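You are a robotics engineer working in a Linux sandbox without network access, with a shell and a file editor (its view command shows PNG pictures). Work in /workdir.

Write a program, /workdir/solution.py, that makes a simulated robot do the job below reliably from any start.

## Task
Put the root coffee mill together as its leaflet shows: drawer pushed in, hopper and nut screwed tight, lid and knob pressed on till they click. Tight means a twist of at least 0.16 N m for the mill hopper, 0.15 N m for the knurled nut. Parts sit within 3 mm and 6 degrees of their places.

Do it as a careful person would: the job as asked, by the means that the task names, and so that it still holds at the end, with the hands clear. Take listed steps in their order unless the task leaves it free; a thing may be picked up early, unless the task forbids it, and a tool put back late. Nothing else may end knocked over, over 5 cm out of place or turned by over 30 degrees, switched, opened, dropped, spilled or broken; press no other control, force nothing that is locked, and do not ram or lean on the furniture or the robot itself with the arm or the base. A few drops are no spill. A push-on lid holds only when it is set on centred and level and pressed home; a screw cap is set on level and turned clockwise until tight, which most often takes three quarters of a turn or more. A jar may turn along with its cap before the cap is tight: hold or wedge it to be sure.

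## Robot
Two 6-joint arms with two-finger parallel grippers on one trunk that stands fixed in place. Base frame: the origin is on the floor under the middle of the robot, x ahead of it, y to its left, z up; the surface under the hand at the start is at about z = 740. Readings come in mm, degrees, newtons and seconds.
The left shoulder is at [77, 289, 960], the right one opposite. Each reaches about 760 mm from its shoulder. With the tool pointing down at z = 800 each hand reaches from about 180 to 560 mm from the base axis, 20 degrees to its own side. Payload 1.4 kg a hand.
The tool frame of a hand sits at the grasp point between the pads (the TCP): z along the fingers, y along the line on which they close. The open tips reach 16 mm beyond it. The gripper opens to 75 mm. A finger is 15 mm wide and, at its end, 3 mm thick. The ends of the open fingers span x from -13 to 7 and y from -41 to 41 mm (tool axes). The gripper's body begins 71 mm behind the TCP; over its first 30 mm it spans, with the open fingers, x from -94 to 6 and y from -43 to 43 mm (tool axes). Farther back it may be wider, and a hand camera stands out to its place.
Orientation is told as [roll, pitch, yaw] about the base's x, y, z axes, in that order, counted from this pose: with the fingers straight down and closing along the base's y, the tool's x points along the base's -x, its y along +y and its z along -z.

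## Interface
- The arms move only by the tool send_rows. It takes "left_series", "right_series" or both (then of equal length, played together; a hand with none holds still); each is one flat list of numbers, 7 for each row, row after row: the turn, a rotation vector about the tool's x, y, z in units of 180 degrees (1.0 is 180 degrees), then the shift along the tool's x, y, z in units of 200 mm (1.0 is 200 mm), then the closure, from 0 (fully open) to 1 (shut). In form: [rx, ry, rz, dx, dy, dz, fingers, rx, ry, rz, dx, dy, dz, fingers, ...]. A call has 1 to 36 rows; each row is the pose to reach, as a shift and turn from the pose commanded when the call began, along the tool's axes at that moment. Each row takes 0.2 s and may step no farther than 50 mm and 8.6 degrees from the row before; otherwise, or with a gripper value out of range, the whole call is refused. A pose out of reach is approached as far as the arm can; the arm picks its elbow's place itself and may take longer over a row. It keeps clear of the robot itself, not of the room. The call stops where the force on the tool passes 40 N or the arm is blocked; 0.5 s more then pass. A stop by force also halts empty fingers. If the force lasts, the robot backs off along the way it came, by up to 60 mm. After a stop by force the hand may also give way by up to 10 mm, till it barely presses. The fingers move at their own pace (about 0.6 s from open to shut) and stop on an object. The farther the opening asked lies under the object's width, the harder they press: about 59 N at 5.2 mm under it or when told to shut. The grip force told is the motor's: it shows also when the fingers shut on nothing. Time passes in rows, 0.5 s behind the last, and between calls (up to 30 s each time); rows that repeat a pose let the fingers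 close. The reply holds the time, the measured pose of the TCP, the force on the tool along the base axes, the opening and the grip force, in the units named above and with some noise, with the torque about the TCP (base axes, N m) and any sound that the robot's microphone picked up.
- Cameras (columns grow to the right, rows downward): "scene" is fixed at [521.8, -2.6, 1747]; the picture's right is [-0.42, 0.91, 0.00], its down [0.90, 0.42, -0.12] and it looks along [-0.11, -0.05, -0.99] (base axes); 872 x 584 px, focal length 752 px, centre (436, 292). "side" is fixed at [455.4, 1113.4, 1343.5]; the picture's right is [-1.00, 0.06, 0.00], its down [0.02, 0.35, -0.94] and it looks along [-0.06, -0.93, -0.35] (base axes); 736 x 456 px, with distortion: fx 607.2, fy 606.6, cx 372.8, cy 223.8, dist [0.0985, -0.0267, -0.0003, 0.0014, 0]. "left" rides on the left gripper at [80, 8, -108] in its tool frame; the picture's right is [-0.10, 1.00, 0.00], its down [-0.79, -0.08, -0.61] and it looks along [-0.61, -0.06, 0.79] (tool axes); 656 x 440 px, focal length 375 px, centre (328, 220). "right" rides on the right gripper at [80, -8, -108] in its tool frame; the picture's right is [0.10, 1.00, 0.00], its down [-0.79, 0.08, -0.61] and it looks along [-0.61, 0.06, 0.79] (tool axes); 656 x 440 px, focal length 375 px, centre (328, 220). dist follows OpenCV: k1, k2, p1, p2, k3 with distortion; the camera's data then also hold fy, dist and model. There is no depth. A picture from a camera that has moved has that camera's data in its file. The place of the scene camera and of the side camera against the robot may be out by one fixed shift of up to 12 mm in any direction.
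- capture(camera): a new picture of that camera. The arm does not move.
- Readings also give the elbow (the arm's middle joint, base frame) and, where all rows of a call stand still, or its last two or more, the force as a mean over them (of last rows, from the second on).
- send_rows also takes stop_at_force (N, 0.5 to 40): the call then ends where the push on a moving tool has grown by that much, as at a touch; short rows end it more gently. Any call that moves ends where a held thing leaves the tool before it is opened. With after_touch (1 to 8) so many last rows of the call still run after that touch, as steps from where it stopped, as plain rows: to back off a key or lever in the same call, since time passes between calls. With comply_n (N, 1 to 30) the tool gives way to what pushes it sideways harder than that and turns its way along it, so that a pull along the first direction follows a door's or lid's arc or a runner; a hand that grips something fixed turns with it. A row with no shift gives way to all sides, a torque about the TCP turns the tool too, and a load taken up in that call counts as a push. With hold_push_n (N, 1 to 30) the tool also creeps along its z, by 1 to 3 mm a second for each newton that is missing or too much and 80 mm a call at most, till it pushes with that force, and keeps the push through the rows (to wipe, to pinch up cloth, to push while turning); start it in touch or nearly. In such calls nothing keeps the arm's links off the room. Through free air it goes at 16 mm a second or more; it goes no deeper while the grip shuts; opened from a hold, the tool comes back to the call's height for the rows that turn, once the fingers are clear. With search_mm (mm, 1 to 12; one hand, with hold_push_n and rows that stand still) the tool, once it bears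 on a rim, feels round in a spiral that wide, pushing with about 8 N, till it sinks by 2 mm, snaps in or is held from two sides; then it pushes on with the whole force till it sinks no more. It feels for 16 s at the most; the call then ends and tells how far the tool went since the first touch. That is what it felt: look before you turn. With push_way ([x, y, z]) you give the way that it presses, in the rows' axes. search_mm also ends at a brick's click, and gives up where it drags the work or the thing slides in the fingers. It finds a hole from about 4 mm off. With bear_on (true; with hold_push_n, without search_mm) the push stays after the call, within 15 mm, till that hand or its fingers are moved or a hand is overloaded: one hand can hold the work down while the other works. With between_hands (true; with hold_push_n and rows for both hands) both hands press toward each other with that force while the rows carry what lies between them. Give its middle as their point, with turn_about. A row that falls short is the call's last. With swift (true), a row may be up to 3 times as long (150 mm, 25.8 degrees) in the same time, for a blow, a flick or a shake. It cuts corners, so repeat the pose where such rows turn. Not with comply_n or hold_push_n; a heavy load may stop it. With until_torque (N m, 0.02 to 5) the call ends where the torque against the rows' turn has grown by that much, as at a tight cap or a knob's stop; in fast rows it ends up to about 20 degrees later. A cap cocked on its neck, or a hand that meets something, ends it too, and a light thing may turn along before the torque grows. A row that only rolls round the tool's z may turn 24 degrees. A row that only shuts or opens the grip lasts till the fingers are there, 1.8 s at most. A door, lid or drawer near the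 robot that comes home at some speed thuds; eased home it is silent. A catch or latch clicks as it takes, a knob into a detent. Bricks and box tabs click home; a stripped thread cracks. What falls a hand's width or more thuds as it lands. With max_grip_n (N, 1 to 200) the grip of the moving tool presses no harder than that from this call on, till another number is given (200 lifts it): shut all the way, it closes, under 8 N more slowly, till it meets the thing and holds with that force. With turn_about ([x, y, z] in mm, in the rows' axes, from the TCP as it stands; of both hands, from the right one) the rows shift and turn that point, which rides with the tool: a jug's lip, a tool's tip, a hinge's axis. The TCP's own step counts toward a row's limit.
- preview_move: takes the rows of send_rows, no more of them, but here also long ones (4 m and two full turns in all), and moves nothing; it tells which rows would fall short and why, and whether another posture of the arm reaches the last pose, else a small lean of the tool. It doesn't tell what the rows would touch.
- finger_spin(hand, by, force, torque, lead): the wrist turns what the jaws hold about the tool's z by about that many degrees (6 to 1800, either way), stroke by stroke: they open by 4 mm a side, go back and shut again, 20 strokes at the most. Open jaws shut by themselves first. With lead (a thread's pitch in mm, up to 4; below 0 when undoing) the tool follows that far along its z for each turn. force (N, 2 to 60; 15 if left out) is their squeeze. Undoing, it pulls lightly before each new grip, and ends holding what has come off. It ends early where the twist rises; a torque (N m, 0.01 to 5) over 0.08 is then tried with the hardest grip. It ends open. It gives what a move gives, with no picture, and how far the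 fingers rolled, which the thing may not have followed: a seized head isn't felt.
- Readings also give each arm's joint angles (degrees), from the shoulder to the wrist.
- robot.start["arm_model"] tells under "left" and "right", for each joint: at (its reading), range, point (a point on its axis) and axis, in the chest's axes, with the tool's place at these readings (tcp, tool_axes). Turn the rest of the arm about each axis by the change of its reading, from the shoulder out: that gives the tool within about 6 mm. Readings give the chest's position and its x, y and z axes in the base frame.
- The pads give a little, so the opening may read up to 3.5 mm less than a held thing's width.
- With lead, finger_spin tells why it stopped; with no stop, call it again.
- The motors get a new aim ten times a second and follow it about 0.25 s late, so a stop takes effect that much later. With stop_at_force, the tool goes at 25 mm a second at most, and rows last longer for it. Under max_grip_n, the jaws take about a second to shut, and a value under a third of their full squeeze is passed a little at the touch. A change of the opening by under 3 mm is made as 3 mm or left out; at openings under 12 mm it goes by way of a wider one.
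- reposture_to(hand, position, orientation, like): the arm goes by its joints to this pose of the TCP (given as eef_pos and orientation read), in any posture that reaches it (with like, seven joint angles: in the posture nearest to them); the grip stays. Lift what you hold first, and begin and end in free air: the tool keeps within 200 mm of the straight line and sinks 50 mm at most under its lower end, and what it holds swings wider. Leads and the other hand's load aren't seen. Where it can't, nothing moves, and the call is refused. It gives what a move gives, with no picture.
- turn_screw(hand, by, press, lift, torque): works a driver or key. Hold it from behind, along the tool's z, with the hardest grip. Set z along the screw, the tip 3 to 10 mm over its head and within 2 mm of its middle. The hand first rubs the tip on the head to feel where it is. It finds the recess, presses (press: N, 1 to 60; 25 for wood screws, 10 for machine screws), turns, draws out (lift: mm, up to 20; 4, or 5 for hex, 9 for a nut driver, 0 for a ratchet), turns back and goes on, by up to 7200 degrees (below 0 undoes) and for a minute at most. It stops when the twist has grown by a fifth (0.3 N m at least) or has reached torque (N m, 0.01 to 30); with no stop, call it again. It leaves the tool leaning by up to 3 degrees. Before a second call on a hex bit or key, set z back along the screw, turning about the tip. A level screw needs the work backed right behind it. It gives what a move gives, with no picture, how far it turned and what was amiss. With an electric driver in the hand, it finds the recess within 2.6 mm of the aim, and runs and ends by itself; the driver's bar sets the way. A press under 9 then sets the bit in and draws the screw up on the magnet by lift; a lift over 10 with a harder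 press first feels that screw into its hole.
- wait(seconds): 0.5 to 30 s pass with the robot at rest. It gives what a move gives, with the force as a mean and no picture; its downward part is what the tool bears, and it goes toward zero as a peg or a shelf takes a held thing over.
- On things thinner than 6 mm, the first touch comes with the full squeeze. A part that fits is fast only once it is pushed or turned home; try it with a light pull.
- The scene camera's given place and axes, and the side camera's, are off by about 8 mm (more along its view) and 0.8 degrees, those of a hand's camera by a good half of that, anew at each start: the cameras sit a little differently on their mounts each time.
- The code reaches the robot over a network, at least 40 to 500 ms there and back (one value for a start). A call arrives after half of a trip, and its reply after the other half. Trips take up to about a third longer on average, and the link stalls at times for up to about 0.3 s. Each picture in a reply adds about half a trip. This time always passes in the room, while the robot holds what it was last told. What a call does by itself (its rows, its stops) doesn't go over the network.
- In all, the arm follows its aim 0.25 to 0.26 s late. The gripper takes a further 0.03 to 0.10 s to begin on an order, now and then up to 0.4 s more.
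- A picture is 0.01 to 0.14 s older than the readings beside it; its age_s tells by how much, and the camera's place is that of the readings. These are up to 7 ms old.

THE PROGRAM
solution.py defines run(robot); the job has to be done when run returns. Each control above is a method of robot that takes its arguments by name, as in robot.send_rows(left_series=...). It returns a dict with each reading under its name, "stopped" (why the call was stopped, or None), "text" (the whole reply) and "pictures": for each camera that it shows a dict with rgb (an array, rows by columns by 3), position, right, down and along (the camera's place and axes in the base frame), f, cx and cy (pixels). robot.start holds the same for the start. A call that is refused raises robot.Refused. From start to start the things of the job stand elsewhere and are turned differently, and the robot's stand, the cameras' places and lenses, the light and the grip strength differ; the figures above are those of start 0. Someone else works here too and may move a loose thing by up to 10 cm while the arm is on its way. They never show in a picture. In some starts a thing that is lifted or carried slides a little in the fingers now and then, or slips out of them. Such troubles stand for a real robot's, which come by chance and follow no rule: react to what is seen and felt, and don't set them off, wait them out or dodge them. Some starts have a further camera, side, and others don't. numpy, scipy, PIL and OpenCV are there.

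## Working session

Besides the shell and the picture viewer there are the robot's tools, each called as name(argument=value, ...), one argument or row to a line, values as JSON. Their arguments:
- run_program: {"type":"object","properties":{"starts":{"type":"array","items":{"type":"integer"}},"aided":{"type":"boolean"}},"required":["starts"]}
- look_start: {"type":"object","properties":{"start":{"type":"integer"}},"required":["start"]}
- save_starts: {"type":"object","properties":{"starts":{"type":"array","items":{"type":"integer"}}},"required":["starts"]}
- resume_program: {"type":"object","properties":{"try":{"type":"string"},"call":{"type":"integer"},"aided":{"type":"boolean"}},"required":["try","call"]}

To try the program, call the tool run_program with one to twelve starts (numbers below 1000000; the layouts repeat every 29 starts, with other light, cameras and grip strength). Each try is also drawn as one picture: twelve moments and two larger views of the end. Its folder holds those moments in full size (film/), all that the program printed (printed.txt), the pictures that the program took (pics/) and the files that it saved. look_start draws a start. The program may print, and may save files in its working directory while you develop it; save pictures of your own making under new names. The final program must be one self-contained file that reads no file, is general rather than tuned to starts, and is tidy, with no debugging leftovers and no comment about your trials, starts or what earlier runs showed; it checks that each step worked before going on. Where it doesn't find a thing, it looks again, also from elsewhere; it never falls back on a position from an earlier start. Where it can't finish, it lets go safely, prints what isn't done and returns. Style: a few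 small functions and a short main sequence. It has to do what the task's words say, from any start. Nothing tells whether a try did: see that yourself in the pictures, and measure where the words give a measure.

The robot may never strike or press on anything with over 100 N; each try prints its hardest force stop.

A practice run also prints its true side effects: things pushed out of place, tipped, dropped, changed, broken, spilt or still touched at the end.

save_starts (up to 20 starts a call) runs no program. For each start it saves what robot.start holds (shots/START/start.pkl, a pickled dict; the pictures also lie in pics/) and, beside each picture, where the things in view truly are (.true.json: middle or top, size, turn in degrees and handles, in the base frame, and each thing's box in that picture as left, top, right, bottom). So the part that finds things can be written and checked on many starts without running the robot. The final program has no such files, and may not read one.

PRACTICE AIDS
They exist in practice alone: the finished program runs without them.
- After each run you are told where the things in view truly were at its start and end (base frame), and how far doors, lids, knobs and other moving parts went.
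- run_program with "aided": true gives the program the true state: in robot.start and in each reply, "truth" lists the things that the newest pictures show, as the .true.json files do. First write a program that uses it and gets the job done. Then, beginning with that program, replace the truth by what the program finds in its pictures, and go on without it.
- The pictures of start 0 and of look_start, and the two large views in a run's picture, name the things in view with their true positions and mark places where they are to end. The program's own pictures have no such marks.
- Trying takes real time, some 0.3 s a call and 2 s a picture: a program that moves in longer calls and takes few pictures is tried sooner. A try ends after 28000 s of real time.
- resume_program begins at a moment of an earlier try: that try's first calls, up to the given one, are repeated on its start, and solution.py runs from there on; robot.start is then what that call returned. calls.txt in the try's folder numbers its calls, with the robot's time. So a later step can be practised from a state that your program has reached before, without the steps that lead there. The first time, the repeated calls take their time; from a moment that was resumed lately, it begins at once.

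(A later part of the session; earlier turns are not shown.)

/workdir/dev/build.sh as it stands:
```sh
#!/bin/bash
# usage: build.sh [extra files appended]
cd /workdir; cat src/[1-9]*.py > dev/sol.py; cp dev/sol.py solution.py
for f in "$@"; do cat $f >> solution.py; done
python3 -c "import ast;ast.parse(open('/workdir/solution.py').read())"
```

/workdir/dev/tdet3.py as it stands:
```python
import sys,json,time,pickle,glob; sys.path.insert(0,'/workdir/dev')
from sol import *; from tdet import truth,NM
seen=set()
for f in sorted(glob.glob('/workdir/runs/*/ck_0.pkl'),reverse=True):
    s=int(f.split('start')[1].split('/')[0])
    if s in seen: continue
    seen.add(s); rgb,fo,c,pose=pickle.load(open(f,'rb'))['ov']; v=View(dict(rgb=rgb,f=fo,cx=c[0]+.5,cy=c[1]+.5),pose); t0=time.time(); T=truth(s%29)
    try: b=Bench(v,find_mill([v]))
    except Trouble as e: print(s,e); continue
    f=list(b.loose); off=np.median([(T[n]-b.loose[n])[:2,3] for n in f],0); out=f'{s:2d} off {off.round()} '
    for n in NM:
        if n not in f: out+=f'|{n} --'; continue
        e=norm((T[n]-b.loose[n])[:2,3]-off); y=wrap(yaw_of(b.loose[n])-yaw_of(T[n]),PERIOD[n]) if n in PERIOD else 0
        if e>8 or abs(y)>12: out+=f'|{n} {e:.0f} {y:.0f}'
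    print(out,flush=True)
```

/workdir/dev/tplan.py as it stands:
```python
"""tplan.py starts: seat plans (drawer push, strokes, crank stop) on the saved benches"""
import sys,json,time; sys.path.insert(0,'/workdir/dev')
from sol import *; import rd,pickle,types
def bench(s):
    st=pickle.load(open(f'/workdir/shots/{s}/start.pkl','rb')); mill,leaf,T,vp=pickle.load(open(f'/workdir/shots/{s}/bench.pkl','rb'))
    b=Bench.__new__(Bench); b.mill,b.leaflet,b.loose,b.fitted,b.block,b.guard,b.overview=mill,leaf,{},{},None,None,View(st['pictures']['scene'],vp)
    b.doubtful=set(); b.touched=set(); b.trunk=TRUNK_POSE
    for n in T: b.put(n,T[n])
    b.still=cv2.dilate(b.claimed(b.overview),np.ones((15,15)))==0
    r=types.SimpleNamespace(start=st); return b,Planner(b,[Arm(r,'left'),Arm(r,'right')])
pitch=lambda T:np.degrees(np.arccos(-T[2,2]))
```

View /tmp/a.png

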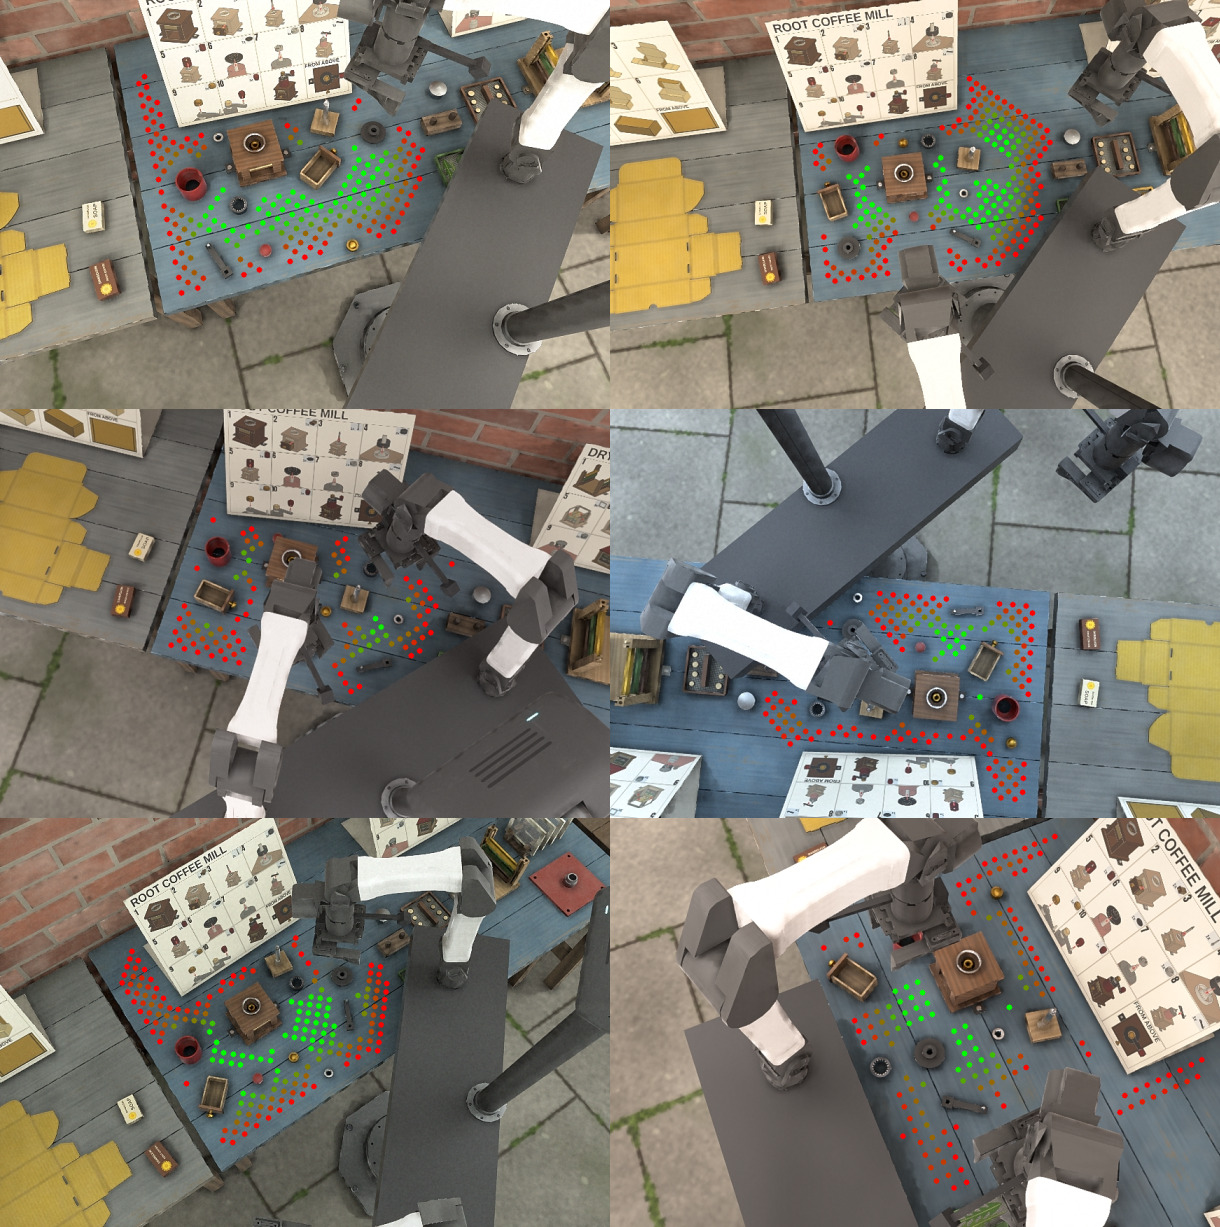

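```bash
cd /workdir; export OMP_NUM_THREADS=1; cd dev; (timeout 550 python3 dry.py 0 1 2 3 4 5 6 7 8 9 10 11 12 13 14 > /tmp/dry1.txt 2>&1 &) ; timeout 550 python3 dry.py 15 16 17 18 19 20 21 22 23 24 25 26 27 28 > /tmp/dry2.txt 2>&1; sleep 20; cat /tmp/dry1.txt /tmp/dry2.txt
```

```text
 0 492,-112,135 | lid~ r0 c5 e79 | cran~ l0 c5 e82 | dir -60 | knob l30 c2 e59 29s
 1 527,20,180 | cran~ r0 c7 e80 | hopp r38 c5 e36 | dir -90 | knob l30 c2 e68 15s
 2 528,18,180 | draw~ l18 c8 e65 | lid~ l13 c5 e76 | dir -45 | knob r23 c1 e60 21s
 3 527,-148,135 | nut~ r5 c4 e82 | dir 0 | knob r23 c1 e71 18s
 5 529,-145,135 | lid~ r8 c6 e82 | nut~ r20 c15 e32 | dir -15 | knob r15 c1 e76 33s
 6 493,-111,135 | draw~ l50 c11 e43 | dir 0 | knob r38 c3 e59 15s
 7 566,-113,135 | spac~ r50 c24 e30 | cran~ l13 c5 e73 | dir 0 | knob r23 c1 e70 25s
 8 529,-75,135 | draw~ l13 c5 e78 | cran~ r15 c6 e65 | dir -60 | knob l30 c2 e58 18s
 9 526,-76,135 | lid~ r8 c6 e81 | nut~ r3 c8 e51 | dir -60 | knob l30 c2 e59 21s
10 427,321,180 | dir -15 | knob l8 c1 e69 12s
11 428,369,180 | dir 0 | knob l15 c0 e94 10s
12 527,19,180 | draw~ r0 c6 e83 | dir -45 | knob r23 c1 e60 19s
13 531,-77,135 | knob~ r20 c15 e32 | cran l45 c8 e62 | dir 0 | knob r23 c1 e78 23s
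14 563,-110,135 | draw~ r45 c10 e52 | nut~ l50 c18 e31 | dir 0 | knob r23 c1 e70 23s
15 527,321,180 | hopp~ l0 c4 e88 | nut~ l10 c4 e80 | dir 0 | knob l30 c3 e45 19s
16 494,-111,135 | draw l15 c6 e36 | burr~ r48 c13 e47 | dir 0 | knob r23 c2 e48 18s
17 427,419,180 | lid~ l0 c3 e96 | spac~ l0 c3 e92 | dir 0 | knob l15 c1 e55 17s
18 530,-148,135 | draw~ l30 c7 e49 | burr~ r13 c5 e77 | hopp~ r63 c15 e42 | dir 0 | knob r23 c1 e80 26s
19 527,320,180 | lid~ l5 c3 e103 | dir -45 | knob l15 c0 e79 14s
20 492,-112,135 | knob~ l18 c4 e78 | spac~ r-35 c22 e77 | nut~ r50 c13 e39 | dir 0 | knob r15 c1 e65 62s
21 493,-111,135 | dir 0 | knob r15 c0 e82 15s
22 577,-31,180 | cran~ r10 c6 e80 | knob~ r20 c7 e75 | dir -30 | knob r30 c2 e64 22s
23 492,-113,135 | dir 0 | knob r23 c1 e59 13s
24 458,-145,135 | dir 0 | knob r8 c0 e86 20s
25 455,-145,135 | draw~ l20 c6 e54 | burr~ l20 c5 e79 | spac~ l10 c4 e79 | dir 0 | knob r30 c2 e58 33s
26 494,-111,135 | nut~ r23 c5 e92 | dir -60 | knob l38 c3 e52 24s
27 459,-148,135 | cran~ l5 c5 e66 | dir -75 | knob l30 c2 e60 19s
28 527,-147,135 | draw~ l35 c7 e47 | knob~ r10 c3 e81 | hopp r45 c6 e36 | cran~ r0 c4 e111 | dir 0 | knob r15 c1 e74 24s
```

```bash
cd /workdir/dev; export OMP_NUM_THREADS=1; (timeout 500 python3 fake.py 7 crank:90:0 > /tmp/f1.txt 2>&1; cp /tmp/fake/dbg.txt /tmp/f1.dbg; timeout 300 python3 fake.py 28 hopper:0:90 spindle:0:95 >> /tmp/f1.txt 2>&1) ; cat /tmp/f1.txt; grep -A4 "take" /tmp/f1.dbg | grep -v fit | head -60; timeout 200 python3 tdet3.py 2>&1 | tail -8
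```

```text
Trouble with the crank: the left arm did not arrive: left the tool
The mill is put together.
Trouble with the spindle: the right arm did not arrive: left the tool
Trouble with the hopper: the right arm did not arrive: left the tool
The mill is put together.
[25] t=71 take
[27]   follow r 4 miss [-0.  -0.  -0.1] 
[30]   follow r 152 miss [0.3 1.  1.9] 
--
[63] t=184 take
[65]   follow r 5 miss [ 0.2  0.  -0.2] 
[67]   follow r 19 miss [0.3 0.2 0.3] 
[68]   follow r 33 miss [0.2 0.4 1.2] 
--
[93] t=244 take
[95]   follow r 3 miss [0.1 0.3 0.4] 
[97]   follow r 23 miss [ 0.4 -0.1 -0.3] 
[97] t=255 lower burr
--
[121] t=299 take
[123]   follow r 3 miss [0.2 0.1 0.6] 
[125]   follow r 42 miss [ 1.1 -0.1 -1.5] 
[125] t=311 lower hopper
--
[163] t=393 take
[165]   follow r 7 miss [-0.  -0.  -0.3] 
[167]   follow r 40 miss [0.5 0.3 0.8] 
[168]   follow r 53 miss [0.2 0.3 1.5] 
--
[203] t=478 take
[205]   follow r 3 miss [ 0.  -0.   0.2] 
[206]   follow r 3 miss [ 0.1 -0.   0.1] 
[206] t=488 put_down
[207]   follow r 81 miss [0.5 1.2 0.1] 
--
[219] t=523 take
[221]   follow r 3 miss [ 0.1  0.  -0.1] 
[223]   follow r 32 miss [ 0.4 -0.2 -0.3] 
[223] t=534 lower spacer
--
[258] t=609 take
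[260]   follow l 3 miss [ 0.  -0.  -0.1] 
[260] t=614 put_down
[261] EVENT {'stopped': 'left the tool'}
[261] TROUBLE the left arm did not arrive: left the tool
--
[291] t=702 take
[293]   follow l 4 miss [ 0.1 -0.  -0.2] 
[293] t=707 put_down
[295]   follow l 99 miss [ 1.5 -1.4  1.9] 
[296]   follow l 3 miss [ 0.4 -0.4  0.7] contact
--
[315] t=775 take
[317]   follow r 5 miss [-0.  0. -0.] 
[317] t=780 put_down
[318]   follow r 111 miss [ 0.  -0.2  0. ] 
[319]   follow r 5 miss [ 0.2 -0.   0.1] contact
--
[330] t=818 take
[332]   follow r 6 miss [ 0.1  0.  -0.1] 
[334]   follow r 27 miss [ 0.4 -0.1  0.5] 
[335]   follow r 58 miss [ 0.2 -0.2  1.6] 
--
[361] t=880 take
[363]   follow r 6 miss [-0.   0.2 -0.2] 
10 off [17.  2.] 
 8 off [-24.  12.] 
 5 off [-24.  11.] 
26 off [19. -0.] |spacer --
19 off [-1. -7.] 
14 off [-0.  3.] 
 9 off [-8. -8.] |crank --
25 off [ 8. -5.] 
```

```bash
cd /workdir; export OMP_NUM_THREADS=1; rm -rf /tmp/src_042; cp -r src /tmp/src_042; dev/build.sh dev/log.py; wc -l solution.py
```

```text
2456 solution.py
```

run_program(
  starts=[41,7,56,20,61,63,64,72,74,76,83,86],
)

```text
start 41: the program ran to its end; ended at 2451 s after 786 calls; force stops 0; side effects: none; picture: runs/045_start41/film.png
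truly, at the start (base frame, mm): mill drawer middle [389.0, -23.0, 758.0], turned 102.0 degrees; burr spindle middle [552.0, -108.0, 794.0], turned -74.0 degrees; ring burr middle [545.0, 163.0, 748.0], turned 53.0 degrees; spacer ring middle [647.0, -139.0, 744.0], turned 38.0 degrees; mill crank middle [440.0, -155.0, 753.0], turned 89.0 degrees; mill hopper middle [356.0, 147.0, 765.0], turned -138.0 degrees; hopper lid middle [325.0, -158.0, 749.0], turned 52.0 degrees; knurled nut middle [418.0, 242.0, 748.0], turned -169.0 degrees; crank knob middle [260.0, 21.0, 754.0], turned 130.0 degrees; spindle block middle [552.0, -108.0, 748.0], turned -74.0 degrees; root coffee carton middle [347.0, 390.0, 750.0], turned 7.0 degrees; leaf drying tray middle [362.0, -420.0, 751.0], turned -90.0 degrees; roof peg middle [497.0, -391.0, 760.0], turned -90.0 degrees; wrapped soap middle [492.0, 395.0, 749.0], turned -5.0 degrees; peg block middle [497.0, -415.0, 751.0], turned -90.0 degrees; roof peg middle [497.0, -439.0, 760.0], turned -90.0 degrees
truly, at the end (base frame, mm): mill drawer middle [508.0, 19.0, 770.0], turned -90.0 degrees; burr spindle middle [527.0, 20.0, 856.0], turned 179.0 degrees; ring burr middle [527.0, 20.0, 828.0], turned 38.0 degrees; spacer ring middle [527.0, 19.0, 887.0], turned 55.0 degrees; mill crank middle [527.0, -13.0, 905.0], turned -89.0 degrees; mill hopper middle [527.0, 20.0, 845.0], turned 0.0 degrees; hopper lid middle [527.0, 20.0, 874.0], turned 81.0 degrees; knurled nut middle [527.0, 19.0, 909.0], turned 38.0 degrees; crank knob middle [528.0, -46.0, 915.0], turned -93.0 degrees; yellow mailer right front ear middle [322.0, 571.0, 741.0], turned to -0.0 degrees (shut 90.0, open 0.0); flower drying tray middle [362.0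, -570.0, 751.0], turned -90.0 degrees; yellow mailer front wall middle [321.0, 690.0, 741.0], turned to 0.0 degrees (shut 90.0, open 0.0); root coffee carton middle [347.0, 390.0, 750.0], turned 7.0 degrees; leaf drying tray middle [362.0, -420.0, 751.0], turned -90.0 degrees; yellow mailer right wall top middle [405.0, 527.0, 741.0], turned to 0.0 degrees (shut 90.0, open 0.0); yellow mailer right outer wall middle [405.0, 561.0, 741.0], turned to -0.0 degrees (shut 90.0, open 0.0)
truly, parts that move: yellow mailer right front ear turns from 90 (shut) to 0 (open) degrees: -0 at the start, -0 to -0 on the way, -0 at the end; yellow mailer front wall turns from 90 (shut) to 0 (open) degrees: 0 at the start, 0 to 0 on the way, 0 at the end; yellow mailer right wall top turns from 90 (shut) to 0 (open) degrees: 0 at the start, 0 to 0 on the way, 0 at the end; yellow mailer right outer wall turns from 90 (shut) to 0 (open) degrees: -0 at the start, -0 to -0 on the way, -0 at the end; yellow mailer right inner wall turns from 90 (shut) to 0 (open) degrees: 0 at the start, 0 to 0 on the way, 0 at the end; yellow mailer right back ear turns from 90 (shut) to 0 (open) degrees: 0 at the start, 0 to 0 on the way, 0 at the end
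Trouble with the drawer: the drawer is not home
The mill is put together.

start 7: the program ran to its end; ended at 2463 s after 841 calls; force stops 0; side effects: none; picture: runs/045_start7/film.png
truly, at the start (base frame, mm): mill drawer middle [427.0, -162.0, 758.0], turned -10.0 degrees; burr spindle middle [474.0, -268.0, 794.0], turned -166.0 degrees; ring burr middle [543.0, 6.0, 748.0], turned -86.0 degrees; spacer ring middle [672.0, -116.0, 744.0], turned -37.0 degrees; mill crank middle [518.0, 131.0, 753.0], turned -25.0 degrees; mill hopper middle [654.0, 17.0, 765.0], turned -94.0 degrees; hopper lid middle [363.0, -300.0, 749.0], turned -169.0 degrees; knurled nut middle [284.0, -32.0, 748.0], turned -166.0 degrees; crank knob middle [439.0, 67.0, 754.0], turned 171.0 degrees; roof peg middle [252.0, -380.0, 760.0], turned -135.0 degrees; spindle block middle [474.0, -268.0, 748.0], turned -166.0 degrees; peg block middle [235.0, -397.0, 751.0], turned -135.0 degrees; roof peg middle [218.0, -414.0, 760.0], turned -135.0 degrees; leaf drying tray middle [136.0, -305.0, 751.0], turned -135.0 degrees; vent cowl middle [277.0, -475.0, 755.0], turned -135.0 degrees; coffee mill leaflet middle [676.0, -308.0, 873.0], turned -138.0 degrees
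truly, at the end (base frame, mm): mill drawer middle [551.0, -97.0, 770.0], turned -135.0 degrees; burr spindle middle [563.0, -111.0, 856.0], turned -143.0 degrees; ring burr middle [564.0, -111.0, 828.0], turned -88.0 degrees; spacer ring middle [563.0, -111.0, 887.0], turned -104.0 degrees; mill crank middle [540.0, -134.0, 905.0], turned -136.0 degrees; mill hopper middle [564.0, -111.0, 845.0], turned 13.0 degrees; hopper lid middle [564.0, -111.0, 874.0], turned -151.0 degrees; knurled nut middle [563.0, -111.0, 909.0], turned -151.0 degrees; crank knob middle [516.0, -156.0, 915.0], turned 126.0 degrees; root drying tray middle [153.0, -507.0, 751.0], turned -135.0 degrees; roof peg middle [218.0, -414.0, 760.0], turned -135.0 degrees; vent cowl middle [277.0, -475.0, 755.0], turned -135.0 degrees; peg block middle [235.0, -397.0, 751.0], turned -135.0 degrees; roof peg middle [252.0, -380.0, 760.0], turned -135.0 degrees; leaf drying tray middle [136.0, -305.0, 751.0], turned -135.0 degrees; drying safe leaflet middle [227.0, -863.0, 873.0], turned -135.0 degrees
truly, parts that move: yellow mailer right inner wall turns from 90 (shut) to 0 (open) degrees: 0 at the start, 0 to 0 on the way, 0 at the end; yellow mailer right wall top turns from 90 (shut) to 0 (open) degrees: 0 at the start, 0 to 0 on the way, 0 at the end
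Trouble with the drawer: the drawer is not home
Trouble with the crank: a pose is out of reach of the right arm
The mill is put together.

start 56: the program ran to its end; ended at 1773 s after 625 calls; force stops 0; side effects: none; picture: runs/045_start56/film.png
truly, at the start (base frame, mm): mill drawer middle [294.0, -131.0, 758.0], turned 161.0 degrees; burr spindle middle [440.0, -324.0, 794.0], turned -101.0 degrees; ring burr middle [203.0, -221.0, 748.0], turned -22.0 degrees; spacer ring middle [604.0, -110.0, 744.0], turned 137.0 degrees; mill crank middle [327.0, 0.0, 753.0], turned 161.0 degrees; mill hopper middle [569.0, 13.0, 765.0], turned -4.0 degrees; hopper lid middle [507.0, -260.0, 749.0], turned 113.0 degrees; knurled nut middle [427.0, -33.0, 748.0], turned -14.0 degrees; crank knob middle [460.0, 198.0, 754.0], turned -2.0 degrees; spindle block middle [440.0, -324.0, 748.0], turned -101.0 degrees; roof peg middle [146.0, -416.0, 760.0], turned -135.0 degrees; peg block middle [129.0, -433.0, 751.0], turned -135.0 degrees; roof peg middle [112.0, -450.0, 760.0], turned -135.0 degrees; vent cowl middle [171.0, -511.0, 755.0], turned -135.0 degrees; leaf drying tray middle [30.0, -341.0, 751.0], turned -135.0 degrees; coffee mill leaflet middle [666.0, -325.0, 873.0], turned -133.0 degrees
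truly, at the end (base frame, mm): mill drawer middle [444.0, -134.0, 770.0], turned -135.0 degrees; burr spindle middle [457.0, -147.0, 856.0], turned -52.0 degrees; ring burr middle [458.0, -146.0, 828.0], turned -22.0 degrees; spacer ring middle [457.0, -146.0, 888.0], turned 107.0 degrees; mill crank middle [434.0, -169.0, 905.0], turned -135.0 degrees; mill hopper middle [457.0, -146.0, 845.0], turned 141.0 degrees; hopper lid middle [457.0, -146.0, 874.0], turned 127.0 degrees; knurled nut middle [457.0, -147.0, 909.0], turned 43.0 degrees; crank knob middle [410.0, -193.0, 915.0], turned 46.0 degrees; roof peg middle [112.0, -450.0, 760.0], turned -135.0 degrees; vent cowl middle [171.0, -511.0, 755.0], turned -135.0 degrees; roof peg middle [146.0, -416.0, 760.0], turned -135.0 degrees; root drying tray middle [47.0, -542.0, 751.0], turned -135.0 degrees; peg block middle [129.0, -433.0, 751.0], turned -135.0 degrees; flower drying tray middle [-76.0, -447.0, 751.0], turned -135.0 degrees; leaf drying tray middle [30.0, -341.0, 751.0], turned -135.0 degrees
truly, parts that move: yellow mailer right inner wall turns from 90 (shut) to 0 (open) degrees: 0 at the start, 0 to 0 on the way, 0 at the end; yellow mailer right wall top turns from 90 (shut) to 0 (open) degrees: 0 at the start, 0 to 0 on the way, 0 at the end; yellow mailer right outer wall turns from 90 (shut) to 0 (open) degrees: -0 at the start, -0 to -0 on the way, -0 at the end; yellow mailer right back ear turns from 90 (shut) to 0 (open) degrees: 0 at the start, 0 to 0 on the way, 0 at the end; yellow mailer right lid wing turns from 90 (shut) to 0 (open) degrees: 0 at the start, 0 to 0 on the way, 0 at the end; yellow mailer right front ear turns from 90 (shut) to 0 (open) degrees: -0 at the start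, -0 to -0 on the way, -0 at the end
Trouble with the drawer: the drawer is not home
Trouble with the drawer: the drawer is not home
The mill is put together.

start 20: the program ran to its end; ended at 2662 s after 871 calls; force stops 4, the hardest at 40 N; side effects: none; picture: runs/045_start20/film.png
truly, at the start (base frame, mm): mill drawer middle [507.0, 41.0, 758.0], turned -159.0 degrees; burr spindle middle [413.0, -245.0, 794.0], turned -140.0 degrees; ring burr middle [334.0, -356.0, 748.0], turned -112.0 degrees; spacer ring middle [184.0, -105.0, 744.0], turned 13.0 degrees; mill crank middle [388.0, 83.0, 753.0], turned -128.0 degrees; mill hopper middle [624.0, -2.0, 765.0], turned 138.0 degrees; hopper lid middle [240.0, -166.0, 749.0], turned -69.0 degrees; knurled nut middle [703.0, -45.0, 748.0], turned -21.0 degrees; crank knob middle [381.0, -65.0, 754.0], turned -165.0 degrees; spindle block middle [413.0, -245.0, 748.0], turned -140.0 degrees; roof peg middle [181.0, -380.0, 760.0], turned -135.0 degrees; peg block middle [164.0, -397.0, 751.0], turned -135.0 degrees; roof peg middle [147.0, -414.0, 760.0], turned -135.0 degrees; leaf drying tray middle [65.0, -305.0, 751.0], turned -135.0 degrees; vent cowl middle [206.0, -475.0, 755.0], turned -135.0 degrees; coffee mill leaflet middle [602.0, -357.0, 873.0], turned -132.0 degrees
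truly, at the end (base frame, mm): mill drawer middle [479.0, -98.0, 770.0], turned -135.0 degrees; burr spindle middle [493.0, -111.0, 856.0], turned -142.0 degrees; ring burr middle [493.0, -111.0, 828.0], turned -102.0 degrees; spacer ring middle [493.0, -111.0, 887.0], turned 86.0 degrees; mill crank middle [469.0, -134.0, 905.0], turned -136.0 degrees; mill hopper middle [493.0, -111.0, 845.0], turned -69.0 degrees; hopper lid middle [493.0, -111.0, 874.0], turned -108.0 degrees; knurled nut middle [492.0, -112.0, 909.0], turned 7.0 degrees; crank knob middle [446.0, -157.0, 915.0], turned 151.0 degrees; roof peg middle [147.0, -414.0, 760.0], turned -135.0 degrees; vent cowl middle [206.0, -475.0, 755.0], turned -135.0 degrees; root drying tray middle [83.0, -507.0, 751.0], turned -135.0 degrees; roof peg middle [181.0, -380.0, 760.0], turned -135.0 degrees; peg block middle [164.0, -397.0, 751.0], turned -135.0 degrees; flower drying tray middle [-41.0, -412.0, 751.0], turned -135.0 degrees; leaf drying tray middle [65.0, -305.0, 751.0], turned -135.0 degrees
truly, parts that move: yellow mailer right inner wall turns from 90 (shut) to 0 (open) degrees: 0 at the start, 0 to 0 on the way, 0 at the end; yellow mailer right wall top turns from 90 (shut) to 0 (open) degrees: 0 at the start, 0 to 0 on the way, 0 at the end; yellow mailer right back ear turns from 90 (shut) to 0 (open) degrees: 0 at the start, 0 to 0 on the way, 0 at the end; yellow mailer right lid wing turns from 90 (shut) to 0 (open) degrees: 0 at the start, 0 to 0 on the way, 0 at the end
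Trouble with the burr: the right arm did not arrive: stopped in row 8 (right hand): the held thing left the tool; the commanded pose is now the measured one
Trouble with the crank: the right arm did not arrive: stopped in row 14 (right hand): the force on the tool passed its limit at 40 N (the readings are from after the stop); the commanded pose is now the measured one
Trouble with the nut: a pose is out of reach of the right arm
Trouble with the nut: the right arm did not arrive: stopped in row 14 (right hand): the force on the tool passed its limit at 40 N (the readings are from after the stop); the commanded pose is now the measured one
Trouble with the nut: the right hand is held up
The mill is put together.

start 61: the program ran to its end; ended at 1714 s after 582 calls; force stops 0; side effects: none; picture: runs/045_start61/film.png
truly, at the start (base frame, mm): mill drawer middle [576.0, 80.0, 758.0], turned -179.0 degrees; burr spindle middle [497.0, -313.0, 794.0], turned -143.0 degrees; ring burr middle [437.0, -264.0, 748.0], turned 63.0 degrees; spacer ring middle [313.0, -37.0, 744.0], turned 108.0 degrees; mill crank middle [290.0, -202.0, 753.0], turned -73.0 degrees; mill hopper middle [666.0, -25.0, 765.0], turned 133.0 degrees; hopper lid middle [323.0, -309.0, 749.0], turned -169.0 degrees; knurled nut middle [407.0, -61.0, 748.0], turned 39.0 degrees; crank knob middle [482.0, 12.0, 754.0], turned -104.0 degrees; roof peg middle [216.0, -416.0, 760.0], turned -135.0 degrees; peg block middle [199.0, -433.0, 751.0], turned -135.0 degrees; roof peg middle [182.0, -450.0, 760.0], turned -135.0 degrees; leaf drying tray middle [100.0, -341.0, 751.0], turned -135.0 degrees; spindle block middle [497.0, -313.0, 748.0], turned -143.0 degrees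; vent cowl middle [242.0, -511.0, 755.0], turned -135.0 degrees; root drying tray middle [118.0, -542.0, 751.0], turned -135.0 degrees
truly, at the end (base frame, mm): mill drawer middle [515.0, -133.0, 770.0], turned -135.0 degrees; burr spindle middle [528.0, -147.0, 856.0], turned -142.0 degrees; ring burr middle [529.0, -146.0, 828.0], turned 78.0 degrees; spacer ring middle [528.0, -146.0, 887.0], turned 80.0 degrees; mill crank middle [505.0, -170.0, 905.0], turned -135.0 degrees; mill hopper middle [528.0, -146.0, 845.0], turned -74.0 degrees; hopper lid middle [528.0, -146.0, 874.0], turned -123.0 degrees; knurled nut middle [528.0, -147.0, 909.0], turned -4.0 degrees; crank knob middle [482.0, -193.0, 915.0], turned -120.0 degrees; roof peg middle [182.0, -450.0, 760.0], turned -135.0 degrees; root drying tray middle [118.0, -542.0, 751.0], turned -135.0 degrees; roof peg middle [216.0, -416.0, 760.0], turned -135.0 degrees; vent cowl middle [242.0, -511.0, 755.0], turned -135.0 degrees; peg block middle [199.0, -433.0, 751.0], turned -135.0 degrees; flower drying tray middle [-6.0, -447.0, 751.0], turned -135.0 degrees; leaf drying tray middle [100.0, -341.0, 751.0], turned -135.0 degrees
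truly, parts that move: yellow mailer right inner wall turns from 90 (shut) to 0 (open) degrees: 0 at the start, 0 to 0 on the way, 0 at the end; yellow mailer right wall top turns from 90 (shut) to 0 (open) degrees: 0 at the start, 0 to 0 on the way, 0 at the end; yellow mailer right back ear turns from 90 (shut) to 0 (open) degrees: 0 at the start, 0 to 0 on the way, 0 at the end
The mill is put together.

start 63: the program ran to its end; ended at 2024 s after 674 calls; force stops 0; side effects: none; picture: runs/045_start63/film.png
truly, at the start (base frame, mm): mill drawer middle [527.0, 46.0, 758.0], turned 173.0 degrees; burr spindle middle [398.0, -218.0, 794.0], turned -137.0 degrees; ring burr middle [291.0, -146.0, 748.0], turned 138.0 degrees; spacer ring middle [447.0, -375.0, 744.0], turned -132.0 degrees; mill crank middle [417.0, -294.0, 753.0], turned 63.0 degrees; mill hopper middle [661.0, -66.0, 765.0], turned 131.0 degrees; hopper lid middle [430.0, -78.0, 749.0], turned 52.0 degrees; knurled nut middle [618.0, -115.0, 748.0], turned -143.0 degrees; crank knob middle [321.0, -235.0, 754.0], turned 76.0 degrees; spindle block middle [398.0, -218.0, 748.0], turned -137.0 degrees; roof peg middle [216.0, -416.0, 760.0], turned -135.0 degrees; peg block middle [199.0, -433.0, 751.0], turned -135.0 degrees; roof peg middle [182.0, -450.0, 760.0], turned -135.0 degrees; leaf drying tray middle [100.0, -341.0, 751.0], turned -135.0 degrees; vent cowl middle [242.0, -511.0, 755.0], turned -135.0 degrees; coffee mill leaflet middle [694.0, -260.0, 873.0], turned -138.0 degrees
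truly, at the end (base frame, mm): mill drawer middle [514.0, -134.0, 770.0], turned -135.0 degrees; burr spindle middle [528.0, -147.0, 856.0], turned 38.0 degrees; ring burr middle [529.0, -146.0, 828.0], turned 108.0 degrees; spacer ring middle [528.0, -146.0, 887.0], turned -105.0 degrees; mill crank middle [505.0, -170.0, 905.0], turned -135.0 degrees; mill hopper middle [528.0, -146.0, 845.0], turned -61.0 degrees; hopper lid middle [528.0, -146.0, 874.0], turned 35.0 degrees; knurled nut middle [527.0, -147.0, 909.0], turned 25.0 degrees; crank knob middle [481.0, -193.0, 915.0], turned 90.0 degrees; roof peg middle [182.0, -450.0, 760.0], turned -135.0 degrees; root drying tray middle [118.0, -542.0, 751.0], turned -135.0 degrees; roof peg middle [216.0, -416.0, 760.0], turned -135.0 degrees; vent cowl middle [242.0, -511.0, 755.0], turned -135.0 degrees; peg block middle [199.0, -433.0, 751.0], turned -135.0 degrees; flower drying tray middle [-6.0, -447.0, 751.0], turned -135.0 degrees; leaf drying tray middle [100.0, -341.0, 751.0], turned -135.0 degrees
truly, parts that move: yellow mailer right inner wall turns from 90 (shut) to 0 (open) degrees: 0 at the start, 0 to 0 on the way, 0 at the end; yellow mailer right wall top turns from 90 (shut) to 0 (open) degrees: 0 at the start, 0 to 0 on the way, 0 at the end; yellow mailer right lid wing turns from 90 (shut) to 0 (open) degrees: 0 at the start, 0 to 0 on the way, 0 at the end
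Trouble with the drawer: the drawer is not home
The mill is put together.

start 64: the program ran to its end; ended at 1788 s after 610 calls; force stops 0; side effects: none; picture: runs/045_start64/film.png
truly, at the start (base frame, mm): mill drawer middle [681.0, -57.0, 758.0], turned 60.0 degrees; burr spindle middle [438.0, -216.0, 794.0], turned -113.0 degrees; ring burr middle [376.0, -274.0, 748.0], turned 104.0 degrees; spacer ring middle [398.0, -96.0, 744.0], turned 28.0 degrees; mill crank middle [322.0, -118.0, 753.0], turned -92.0 degrees; mill hopper middle [624.0, -173.0, 765.0], turned 139.0 degrees; hopper lid middle [480.0, 31.0, 749.0], turned 112.0 degrees; knurled nut middle [324.0, -10.0, 748.0], turned 157.0 degrees; crank knob middle [581.0, 18.0, 754.0], turned -86.0 degrees; spindle block middle [438.0, -216.0, 748.0], turned -113.0 degrees; roof peg middle [181.0, -380.0, 760.0], turned -135.0 degrees; peg block middle [164.0, -397.0, 751.0], turned -135.0 degrees; roof peg middle [147.0, -414.0, 760.0], turned -135.0 degrees; vent cowl middle [206.0, -475.0, 755.0], turned -135.0 degrees; leaf drying tray middle [65.0, -305.0, 751.0], turned -135.0 degrees; root drying tray middle [83.0, -507.0, 751.0], turned -135.0 degrees
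truly, at the end (base frame, mm): mill drawer middle [479.0, -98.0, 770.0], turned -135.0 degrees; burr spindle middle [493.0, -111.0, 856.0], turned -52.0 degrees; ring burr middle [493.0, -111.0, 828.0], turned 119.0 degrees; spacer ring middle [493.0, -111.0, 887.0], turned 50.0 degrees; mill crank middle [470.0, -134.0, 905.0], turned -135.0 degrees; mill hopper middle [493.0, -111.0, 845.0], turned -37.0 degrees; hopper lid middle [493.0, -111.0, 874.0], turned 83.0 degrees; knurled nut middle [492.0, -111.0, 909.0], turned 166.0 degrees; crank knob middle [446.0, -158.0, 915.0], turned -87.0 degrees; roof peg middle [147.0, -414.0, 760.0], turned -135.0 degrees; root drying tray middle [83.0, -507.0, 751.0], turned -135.0 degrees; vent cowl middle [206.0, -475.0, 755.0], turned -135.0 degrees; roof peg middle [181.0, -380.0, 760.0], turned -135.0 degrees; peg block middle [164.0, -397.0, 751.0], turned -135.0 degrees; leaf drying tray middle [65.0, -305.0, 751.0], turned -135.0 degrees; drying safe leaflet middle [156.0, -863.0, 873.0], turned -135.0 degrees
truly, parts that move: yellow mailer right inner wall turns from 90 (shut) to 0 (open) degrees: 0 at the start, 0 to 0 on the way, 0 at the end; yellow mailer right wall top turns from 90 (shut) to 0 (open) degrees: 0 at the start, 0 to 0 on the way, 0 at the end; yellow mailer right lid wing turns from 90 (shut) to 0 (open) degrees: 0 at the start, 0 to 0 on the way, 0 at the end; yellow mailer right back ear turns from 90 (shut) to 0 (open) degrees: 0 at the start, 0 to 0 on the way, 0 at the end; yellow mailer right outer wall turns from 90 (shut) to 0 (open) degrees: -0 at the start, -0 to -0 on the way, -0 at the end
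Trouble with the drawer: the drawer is not home
The mill is put together.

start 72: the program ran to its end; ended at 2717 s after 816 calls; force stops 0; side effects: none; picture: runs/045_start72/film.png
truly, at the start (base frame, mm): mill drawer middle [657.0, -184.0, 758.0], turned -70.0 degrees; burr spindle middle [434.0, -202.0, 794.0], turned -148.0 degrees; ring burr middle [357.0, -158.0, 748.0], turned -44.0 degrees; spacer ring middle [431.0, 42.0, 744.0], turned -163.0 degrees; mill crank middle [500.0, 152.0, 753.0], turned 85.0 degrees; mill hopper middle [553.0, -294.0, 765.0], turned 114.0 degrees; hopper lid middle [253.0, -122.0, 749.0], turned -58.0 degrees; knurled nut middle [659.0, -52.0, 748.0], turned 168.0 degrees; crank knob middle [419.0, -117.0, 754.0], turned 77.0 degrees; spindle block middle [434.0, -202.0, 748.0], turned -148.0 degrees; roof peg middle [252.0, -380.0, 760.0], turned -135.0 degrees; leaf drying tray middle [136.0, -305.0, 751.0], turned -135.0 degrees; peg block middle [235.0, -397.0, 751.0], turned -135.0 degrees; roof peg middle [218.0, -414.0, 760.0], turned -135.0 degrees; vent cowl middle [277.0, -475.0, 755.0], turned -135.0 degrees; flower drying tray middle [30.0, -412.0, 751.0], turned -135.0 degrees
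truly, at the end (base frame, mm): mill drawer middle [551.0, -97.0, 770.0], turned -135.0 degrees; burr spindle middle [563.0, -111.0, 856.0], turned 35.0 degrees; ring burr middle [564.0, -111.0, 828.0], turned -58.0 degrees; spacer ring middle [563.0, -111.0, 887.0], turned 168.0 degrees; mill crank middle [539.0, -133.0, 905.0], turned -138.0 degrees; mill hopper middle [564.0, -111.0, 845.0], turned 180.0 degrees; hopper lid middle [564.0, -111.0, 874.0], turned -132.0 degrees; knurled nut middle [563.0, -112.0, 909.0], turned -4.0 degrees; crank knob middle [515.0, -155.0, 915.0], turned 62.0 degrees; root drying tray middle [153.0, -507.0, 751.0], turned -135.0 degrees; roof peg middle [218.0, -414.0, 760.0], turned -135.0 degrees; flower drying tray middle [30.0, -412.0, 751.0], turned -135.0 degrees; vent cowl middle [277.0, -475.0, 755.0], turned -135.0 degrees; roof peg middle [252.0, -380.0, 760.0], turned -135.0 degrees; peg block middle [235.0, -397.0, 751.0], turned -135.0 degrees; leaf drying tray middle [136.0, -305.0, 751.0], turned -135.0 degrees
truly, parts that move: yellow mailer right inner wall turns from 90 (shut) to 0 (open) degrees: 0 at the start, 0 to 0 on the way, 0 at the end; yellow mailer right wall top turns from 90 (shut) to 0 (open) degrees: 0 at the start, 0 to 0 on the way, 0 at the end; yellow mailer right outer wall turns from 90 (shut) to 0 (open) degrees: -0 at the start, -0 to -0 on the way, -0 at the end; yellow mailer right front ear turns from 90 (shut) to 0 (open) degrees: -0 at the start, -0 to -0 on the way, -0 at the end
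Trouble with the hopper: the right arm did not arrive: stopped in row 7 (right hand): the held thing left the tool; the commanded pose is now the measured one
The mill is put together.

start 74: the program ran to its end; ended at 1965 s after 632 calls; force stops 0; side effects: none; picture: runs/045_start74/film.png
truly, at the start (base frame, mm): mill drawer middle [495.0, 37.0, 758.0], turned 101.0 degrees; burr spindle middle [484.0, -286.0, 794.0], turned -132.0 degrees; ring burr middle [684.0, -82.0, 748.0], turned 38.0 degrees; spacer ring middle [520.0, -222.0, 744.0], turned -95.0 degrees; mill crank middle [348.0, -206.0, 753.0], turned -39.0 degrees; mill hopper middle [585.0, -163.0, 765.0], turned 81.0 degrees; hopper lid middle [212.0, -116.0, 749.0], turned 84.0 degrees; knurled nut middle [361.0, 91.0, 748.0], turned 46.0 degrees; crank knob middle [421.0, 136.0, 754.0], turned 129.0 degrees; spindle block middle [484.0, -286.0, 748.0], turned -132.0 degrees; roof peg middle [181.0, -380.0, 760.0], turned -135.0 degrees; peg block middle [164.0, -397.0, 751.0], turned -135.0 degrees; leaf drying tray middle [65.0, -305.0, 751.0], turned -135.0 degrees; roof peg middle [147.0, -414.0, 760.0], turned -135.0 degrees; vent cowl middle [206.0, -475.0, 755.0], turned -135.0 degrees
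truly, at the end (base frame, mm): mill drawer middle [479.0, -98.0, 770.0], turned -135.0 degrees; burr spindle middle [493.0, -111.0, 856.0], turned 129.0 degrees; ring burr middle [493.0, -111.0, 828.0], turned 9.0 degrees; spacer ring middle [492.0, -111.0, 887.0], turned -96.0 degrees; mill crank middle [470.0, -135.0, 905.0], turned -134.0 degrees; mill hopper middle [493.0, -111.0, 845.0], turned -111.0 degrees; hopper lid middle [493.0, -111.0, 874.0], turned 159.0 degrees; knurled nut middle [492.0, -112.0, 909.0], turned -60.0 degrees; crank knob middle [447.0, -158.0, 915.0], turned 113.0 degrees; roof peg middle [147.0, -414.0, 760.0], turned -135.0 degrees; vent cowl middle [206.0, -475.0, 755.0], turned -135.0 degrees; root drying tray middle [83.0, -507.0, 751.0], turned -135.0 degrees; roof peg middle [181.0, -380.0, 760.0], turned -135.0 degrees; peg block middle [164.0, -397.0, 751.0], turned -135.0 degrees; leaf drying tray middle [65.0, -305.0, 751.0], turned -135.0 degrees; drying safe leaflet middle [156.0, -863.0, 873.0], turned -135.0 degrees
truly, parts that move: yellow mailer right inner wall turns from 90 (shut) to 0 (open) degrees: 0 at the start, 0 to 0 on the way, 0 at the end; yellow mailer right lid wing turns from 90 (shut) to 0 (open) degrees: 0 at the start, 0 to 0 on the way, 0 at the end; yellow mailer right wall top turns from 90 (shut) to 0 (open) degrees: 0 at the start, 0 to 0 on the way, 0 at the end
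The mill is put together.

start 76: the program ran to its end; ended at 2229 s after 732 calls; force stops 1, the hardest at 40 N; side effects: none; picture: runs/045_start76/film.png
truly, at the start (base frame, mm): mill drawer middle [631.0, 57.0, 758.0], turned 45.0 degrees; burr spindle middle [423.0, -307.0, 794.0], turned -146.0 degrees; ring burr middle [448.0, -41.0, 748.0], turned -3.0 degrees; spacer ring middle [225.0, -143.0, 744.0], turned 5.0 degrees; mill crank middle [382.0, -110.0, 753.0], turned 156.0 degrees; mill hopper middle [754.0, -90.0, 765.0], turned -67.0 degrees; hopper lid middle [558.0, -255.0, 749.0], turned -131.0 degrees; knurled nut middle [548.0, 44.0, 748.0], turned 167.0 degrees; crank knob middle [408.0, 64.0, 754.0], turned 79.0 degrees; spindle block middle [423.0, -307.0, 748.0], turned -146.0 degrees; roof peg middle [216.0, -416.0, 760.0], turned -135.0 degrees; peg block middle [199.0, -433.0, 751.0], turned -135.0 degrees; roof peg middle [182.0, -450.0, 760.0], turned -135.0 degrees; leaf drying tray middle [100.0, -341.0, 751.0], turned -135.0 degrees; vent cowl middle [242.0, -511.0, 755.0], turned -135.0 degrees
truly, at the end (base frame, mm): mill drawer middle [515.0, -133.0, 770.0], turned -135.0 degrees; burr spindle middle [528.0, -147.0, 856.0], turned -142.0 degrees; ring burr middle [529.0, -146.0, 828.0], turned -11.0 degrees; spacer ring middle [528.0, -147.0, 887.0], turned 80.0 degrees; mill crank middle [505.0, -170.0, 905.0], turned -134.0 degrees; mill hopper middle [528.0, -146.0, 845.0], turned 24.0 degrees; hopper lid middle [528.0, -146.0, 874.0], turned -88.0 degrees; knurled nut middle [528.0, -147.0, 909.0], turned 130.0 degrees; crank knob middle [482.0, -194.0, 915.0], turned 49.0 degrees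; roof peg middle [182.0, -450.0, 760.0], turned -135.0 degrees; root drying tray middle [118.0, -542.0, 751.0], turned -135.0 degrees; vent cowl middle [242.0, -511.0, 755.0], turned -135.0 degrees; roof peg middle [216.0, -416.0, 760.0], turned -135.0 degrees; peg block middle [199.0, -433.0, 751.0], turned -135.0 degrees; flower drying tray middle [-6.0, -447.0, 751.0], turned -135.0 degrees; leaf drying tray middle [100.0, -341.0, 751.0], turned -135.0 degrees
truly, parts that move: yellow mailer right inner wall turns from 90 (shut) to 0 (open) degrees: 0 at the start, 0 to 0 on the way, 0 at the end; yellow mailer right wall top turns from 90 (shut) to 0 (open) degrees: 0 at the start, 0 to 0 on the way, 0 at the end; yellow mailer right outer wall turns from 90 (shut) to 0 (open) degrees: -0 at the start, -0 to -0 on the way, -0 at the end; yellow mailer right lid wing turns from 90 (shut) to 0 (open) degrees: 0 at the start, 0 to 0 on the way, 0 at the end; yellow mailer right back ear turns from 90 (shut) to 0 (open) degrees: 0 at the start, 0 to 0 on the way, 0 at the end
Trouble with the drawer: the drawer does not go in
Trouble with the drawer: the left arm did not arrive: stopped in row 11 (left hand): the force on the tool passed its limit at 40 N (the readings are from after the stop); the commanded pose is now the measured one
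The mill is put together.

start 83: the program ran to its end; ended at 1758 s after 579 calls; force stops 0; side effects: none; picture: runs/045_start83/film.png
truly, at the start (base frame, mm): mill drawer middle [573.0, 75.0, 758.0], turned 0.0 degrees; burr spindle middle [409.0, -311.0, 794.0], turned -168.0 degrees; ring burr middle [372.0, -85.0, 748.0], turned -81.0 degrees; spacer ring middle [327.0, -36.0, 744.0], turned -11.0 degrees; mill crank middle [307.0, -382.0, 753.0], turned -89.0 degrees; mill hopper middle [483.0, -25.0, 765.0], turned 72.0 degrees; hopper lid middle [348.0, -233.0, 749.0], turned 74.0 degrees; knurled nut middle [593.0, -78.0, 748.0], turned 49.0 degrees; crank knob middle [451.0, 131.0, 754.0], turned -95.0 degrees; spindle block middle [409.0, -311.0, 748.0], turned -168.0 degrees; roof peg middle [146.0, -416.0, 760.0], turned -135.0 degrees; peg block middle [129.0, -433.0, 751.0], turned -135.0 degrees; leaf drying tray middle [30.0, -341.0, 751.0], turned -135.0 degrees; root coffee carton middle [592.0, 243.0, 750.0], turned -38.0 degrees; vent cowl middle [171.0, -511.0, 755.0], turned -135.0 degrees; coffee mill leaflet middle [620.0, -372.0, 873.0], turned -142.0 degrees
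truly, at the end (base frame, mm): mill drawer middle [444.0, -133.0, 770.0], turned -135.0 degrees; burr spindle middle [457.0, -147.0, 856.0], turned 36.0 degrees; ring burr middle [458.0, -146.0, 828.0], turned -81.0 degrees; spacer ring middle [457.0, -146.0, 887.0], turned -47.0 degrees; mill crank middle [434.0, -169.0, 905.0], turned -137.0 degrees; mill hopper middle [457.0, -146.0, 845.0], turned -168.0 degrees; hopper lid middle [457.0, -146.0, 874.0], turned 89.0 degrees; knurled nut middle [457.0, -147.0, 909.0], turned -118.0 degrees; crank knob middle [410.0, -192.0, 915.0], turned -124.0 degrees; vent cowl middle [171.0, -511.0, 755.0], turned -135.0 degrees; roof peg middle [146.0, -416.0, 760.0], turned -135.0 degrees; peg block middle [129.0, -433.0, 751.0], turned -135.0 degrees; root drying tray middle [47.0, -542.0, 751.0], turned -135.0 degrees; leaf drying tray middle [30.0, -341.0, 751.0], turned -135.0 degrees; flower drying tray middle [-76.0, -447.0, 751.0], turned -135.0 degrees; drying safe leaflet middle [121.0, -899.0, 873.0], turned -135.0 degrees
truly, parts that move: yellow mailer right inner wall turns from 90 (shut) to 0 (open) degrees: 0 at the start, 0 to 0 on the way, 0 at the end; yellow mailer right wall top turns from 90 (shut) to 0 (open) degrees: 0 at the start, 0 to 0 on the way, 0 at the end; yellow mailer right outer wall turns from 90 (shut) to 0 (open) degrees: -0 at the start, -0 to -0 on the way, -0 at the end; yellow mailer right back ear turns from 90 (shut) to 0 (open) degrees: 0 at the start, 0 to 0 on the way, 0 at the end; yellow mailer right front ear turns from 90 (shut) to 0 (open) degrees: -0 at the start, -0 to -0 on the way, -0 at the end; yellow mailer right lid wing turns from 90 (shut) to 0 (open) degrees: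 0 at the start, 0 to 0 on the way, 0 at the end
The mill is put together.

start 86: the program ran to its end; ended at 1843 s after 640 calls; force stops 0; side effects: none; picture: runs/045_start86/film.png
truly, at the start (base frame, mm): mill drawer middle [645.0, 9.0, 758.0], turned 58.0 degrees; burr spindle middle [428.0, -296.0, 794.0], turned -151.0 degrees; ring burr middle [543.0, -271.0, 748.0], turned -143.0 degrees; spacer ring middle [383.0, -213.0, 744.0], turned 9.0 degrees; mill crank middle [312.0, -120.0, 753.0], turned 12.0 degrees; mill hopper middle [699.0, -121.0, 765.0], turned 20.0 degrees; hopper lid middle [536.0, 81.0, 749.0], turned 58.0 degrees; knurled nut middle [595.0, -227.0, 748.0], turned -113.0 degrees; crank knob middle [450.0, -83.0, 754.0], turned 161.0 degrees; roof peg middle [182.0, -450.0, 760.0], turned -135.0 degrees; vent cowl middle [242.0, -511.0, 755.0], turned -135.0 degrees; roof peg middle [216.0, -416.0, 760.0], turned -135.0 degrees; peg block middle [199.0, -433.0, 751.0], turned -135.0 degrees; root drying tray middle [118.0, -542.0, 751.0], turned -135.0 degrees; leaf drying tray middle [100.0, -341.0, 751.0], turned -135.0 degrees; spindle block middle [428.0, -296.0, 748.0], turned -151.0 degrees
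truly, at the end (base frame, mm): mill drawer middle [514.0, -134.0, 770.0], turned -135.0 degrees; burr spindle middle [528.0, -147.0, 856.0], turned -52.0 degrees; ring burr middle [528.0, -146.0, 828.0], turned -143.0 degrees; spacer ring middle [528.0, -146.0, 887.0], turned -6.0 degrees; mill crank middle [505.0, -170.0, 905.0], turned -134.0 degrees; mill hopper middle [528.0, -146.0, 845.0], turned 142.0 degrees; hopper lid middle [528.0, -146.0, 874.0], turned 29.0 degrees; knurled nut middle [528.0, -147.0, 909.0], turned -84.0 degrees; crank knob middle [482.0, -194.0, 915.0], turned 146.0 degrees; roof peg middle [182.0, -450.0, 760.0], turned -135.0 degrees; root drying tray middle [118.0, -542.0, 751.0], turned -135.0 degrees; roof peg middle [216.0, -416.0, 760.0], turned -135.0 degrees; vent cowl middle [242.0, -511.0, 755.0], turned -135.0 degrees; peg block middle [199.0, -433.0, 751.0], turned -135.0 degrees; flower drying tray middle [-6.0, -447.0, 751.0], turned -135.0 degrees; leaf drying tray middle [100.0, -341.0, 751.0], turned -135.0 degrees
truly, parts that move: yellow mailer right inner wall turns from 90 (shut) to 0 (open) degrees: 0 at the start, 0 to 0 on the way, 0 at the end; yellow mailer right lid wing turns from 90 (shut) to 0 (open) degrees: 0 at the start, 0 to 0 on the way, 0 at the end; yellow mailer right wall top turns from 90 (shut) to 0 (open) degrees: 0 at the start, 0 to 0 on the way, 0 at the end; yellow mailer right outer wall turns from 90 (shut) to 0 (open) degrees: -0 at the start, -0 to -0 on the way, -0 at the end; yellow mailer right front ear turns from 90 (shut) to 0 (open) degrees: -0 at the start, -0 to -0 on the way, -0 at the end
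The mill is put together.
```

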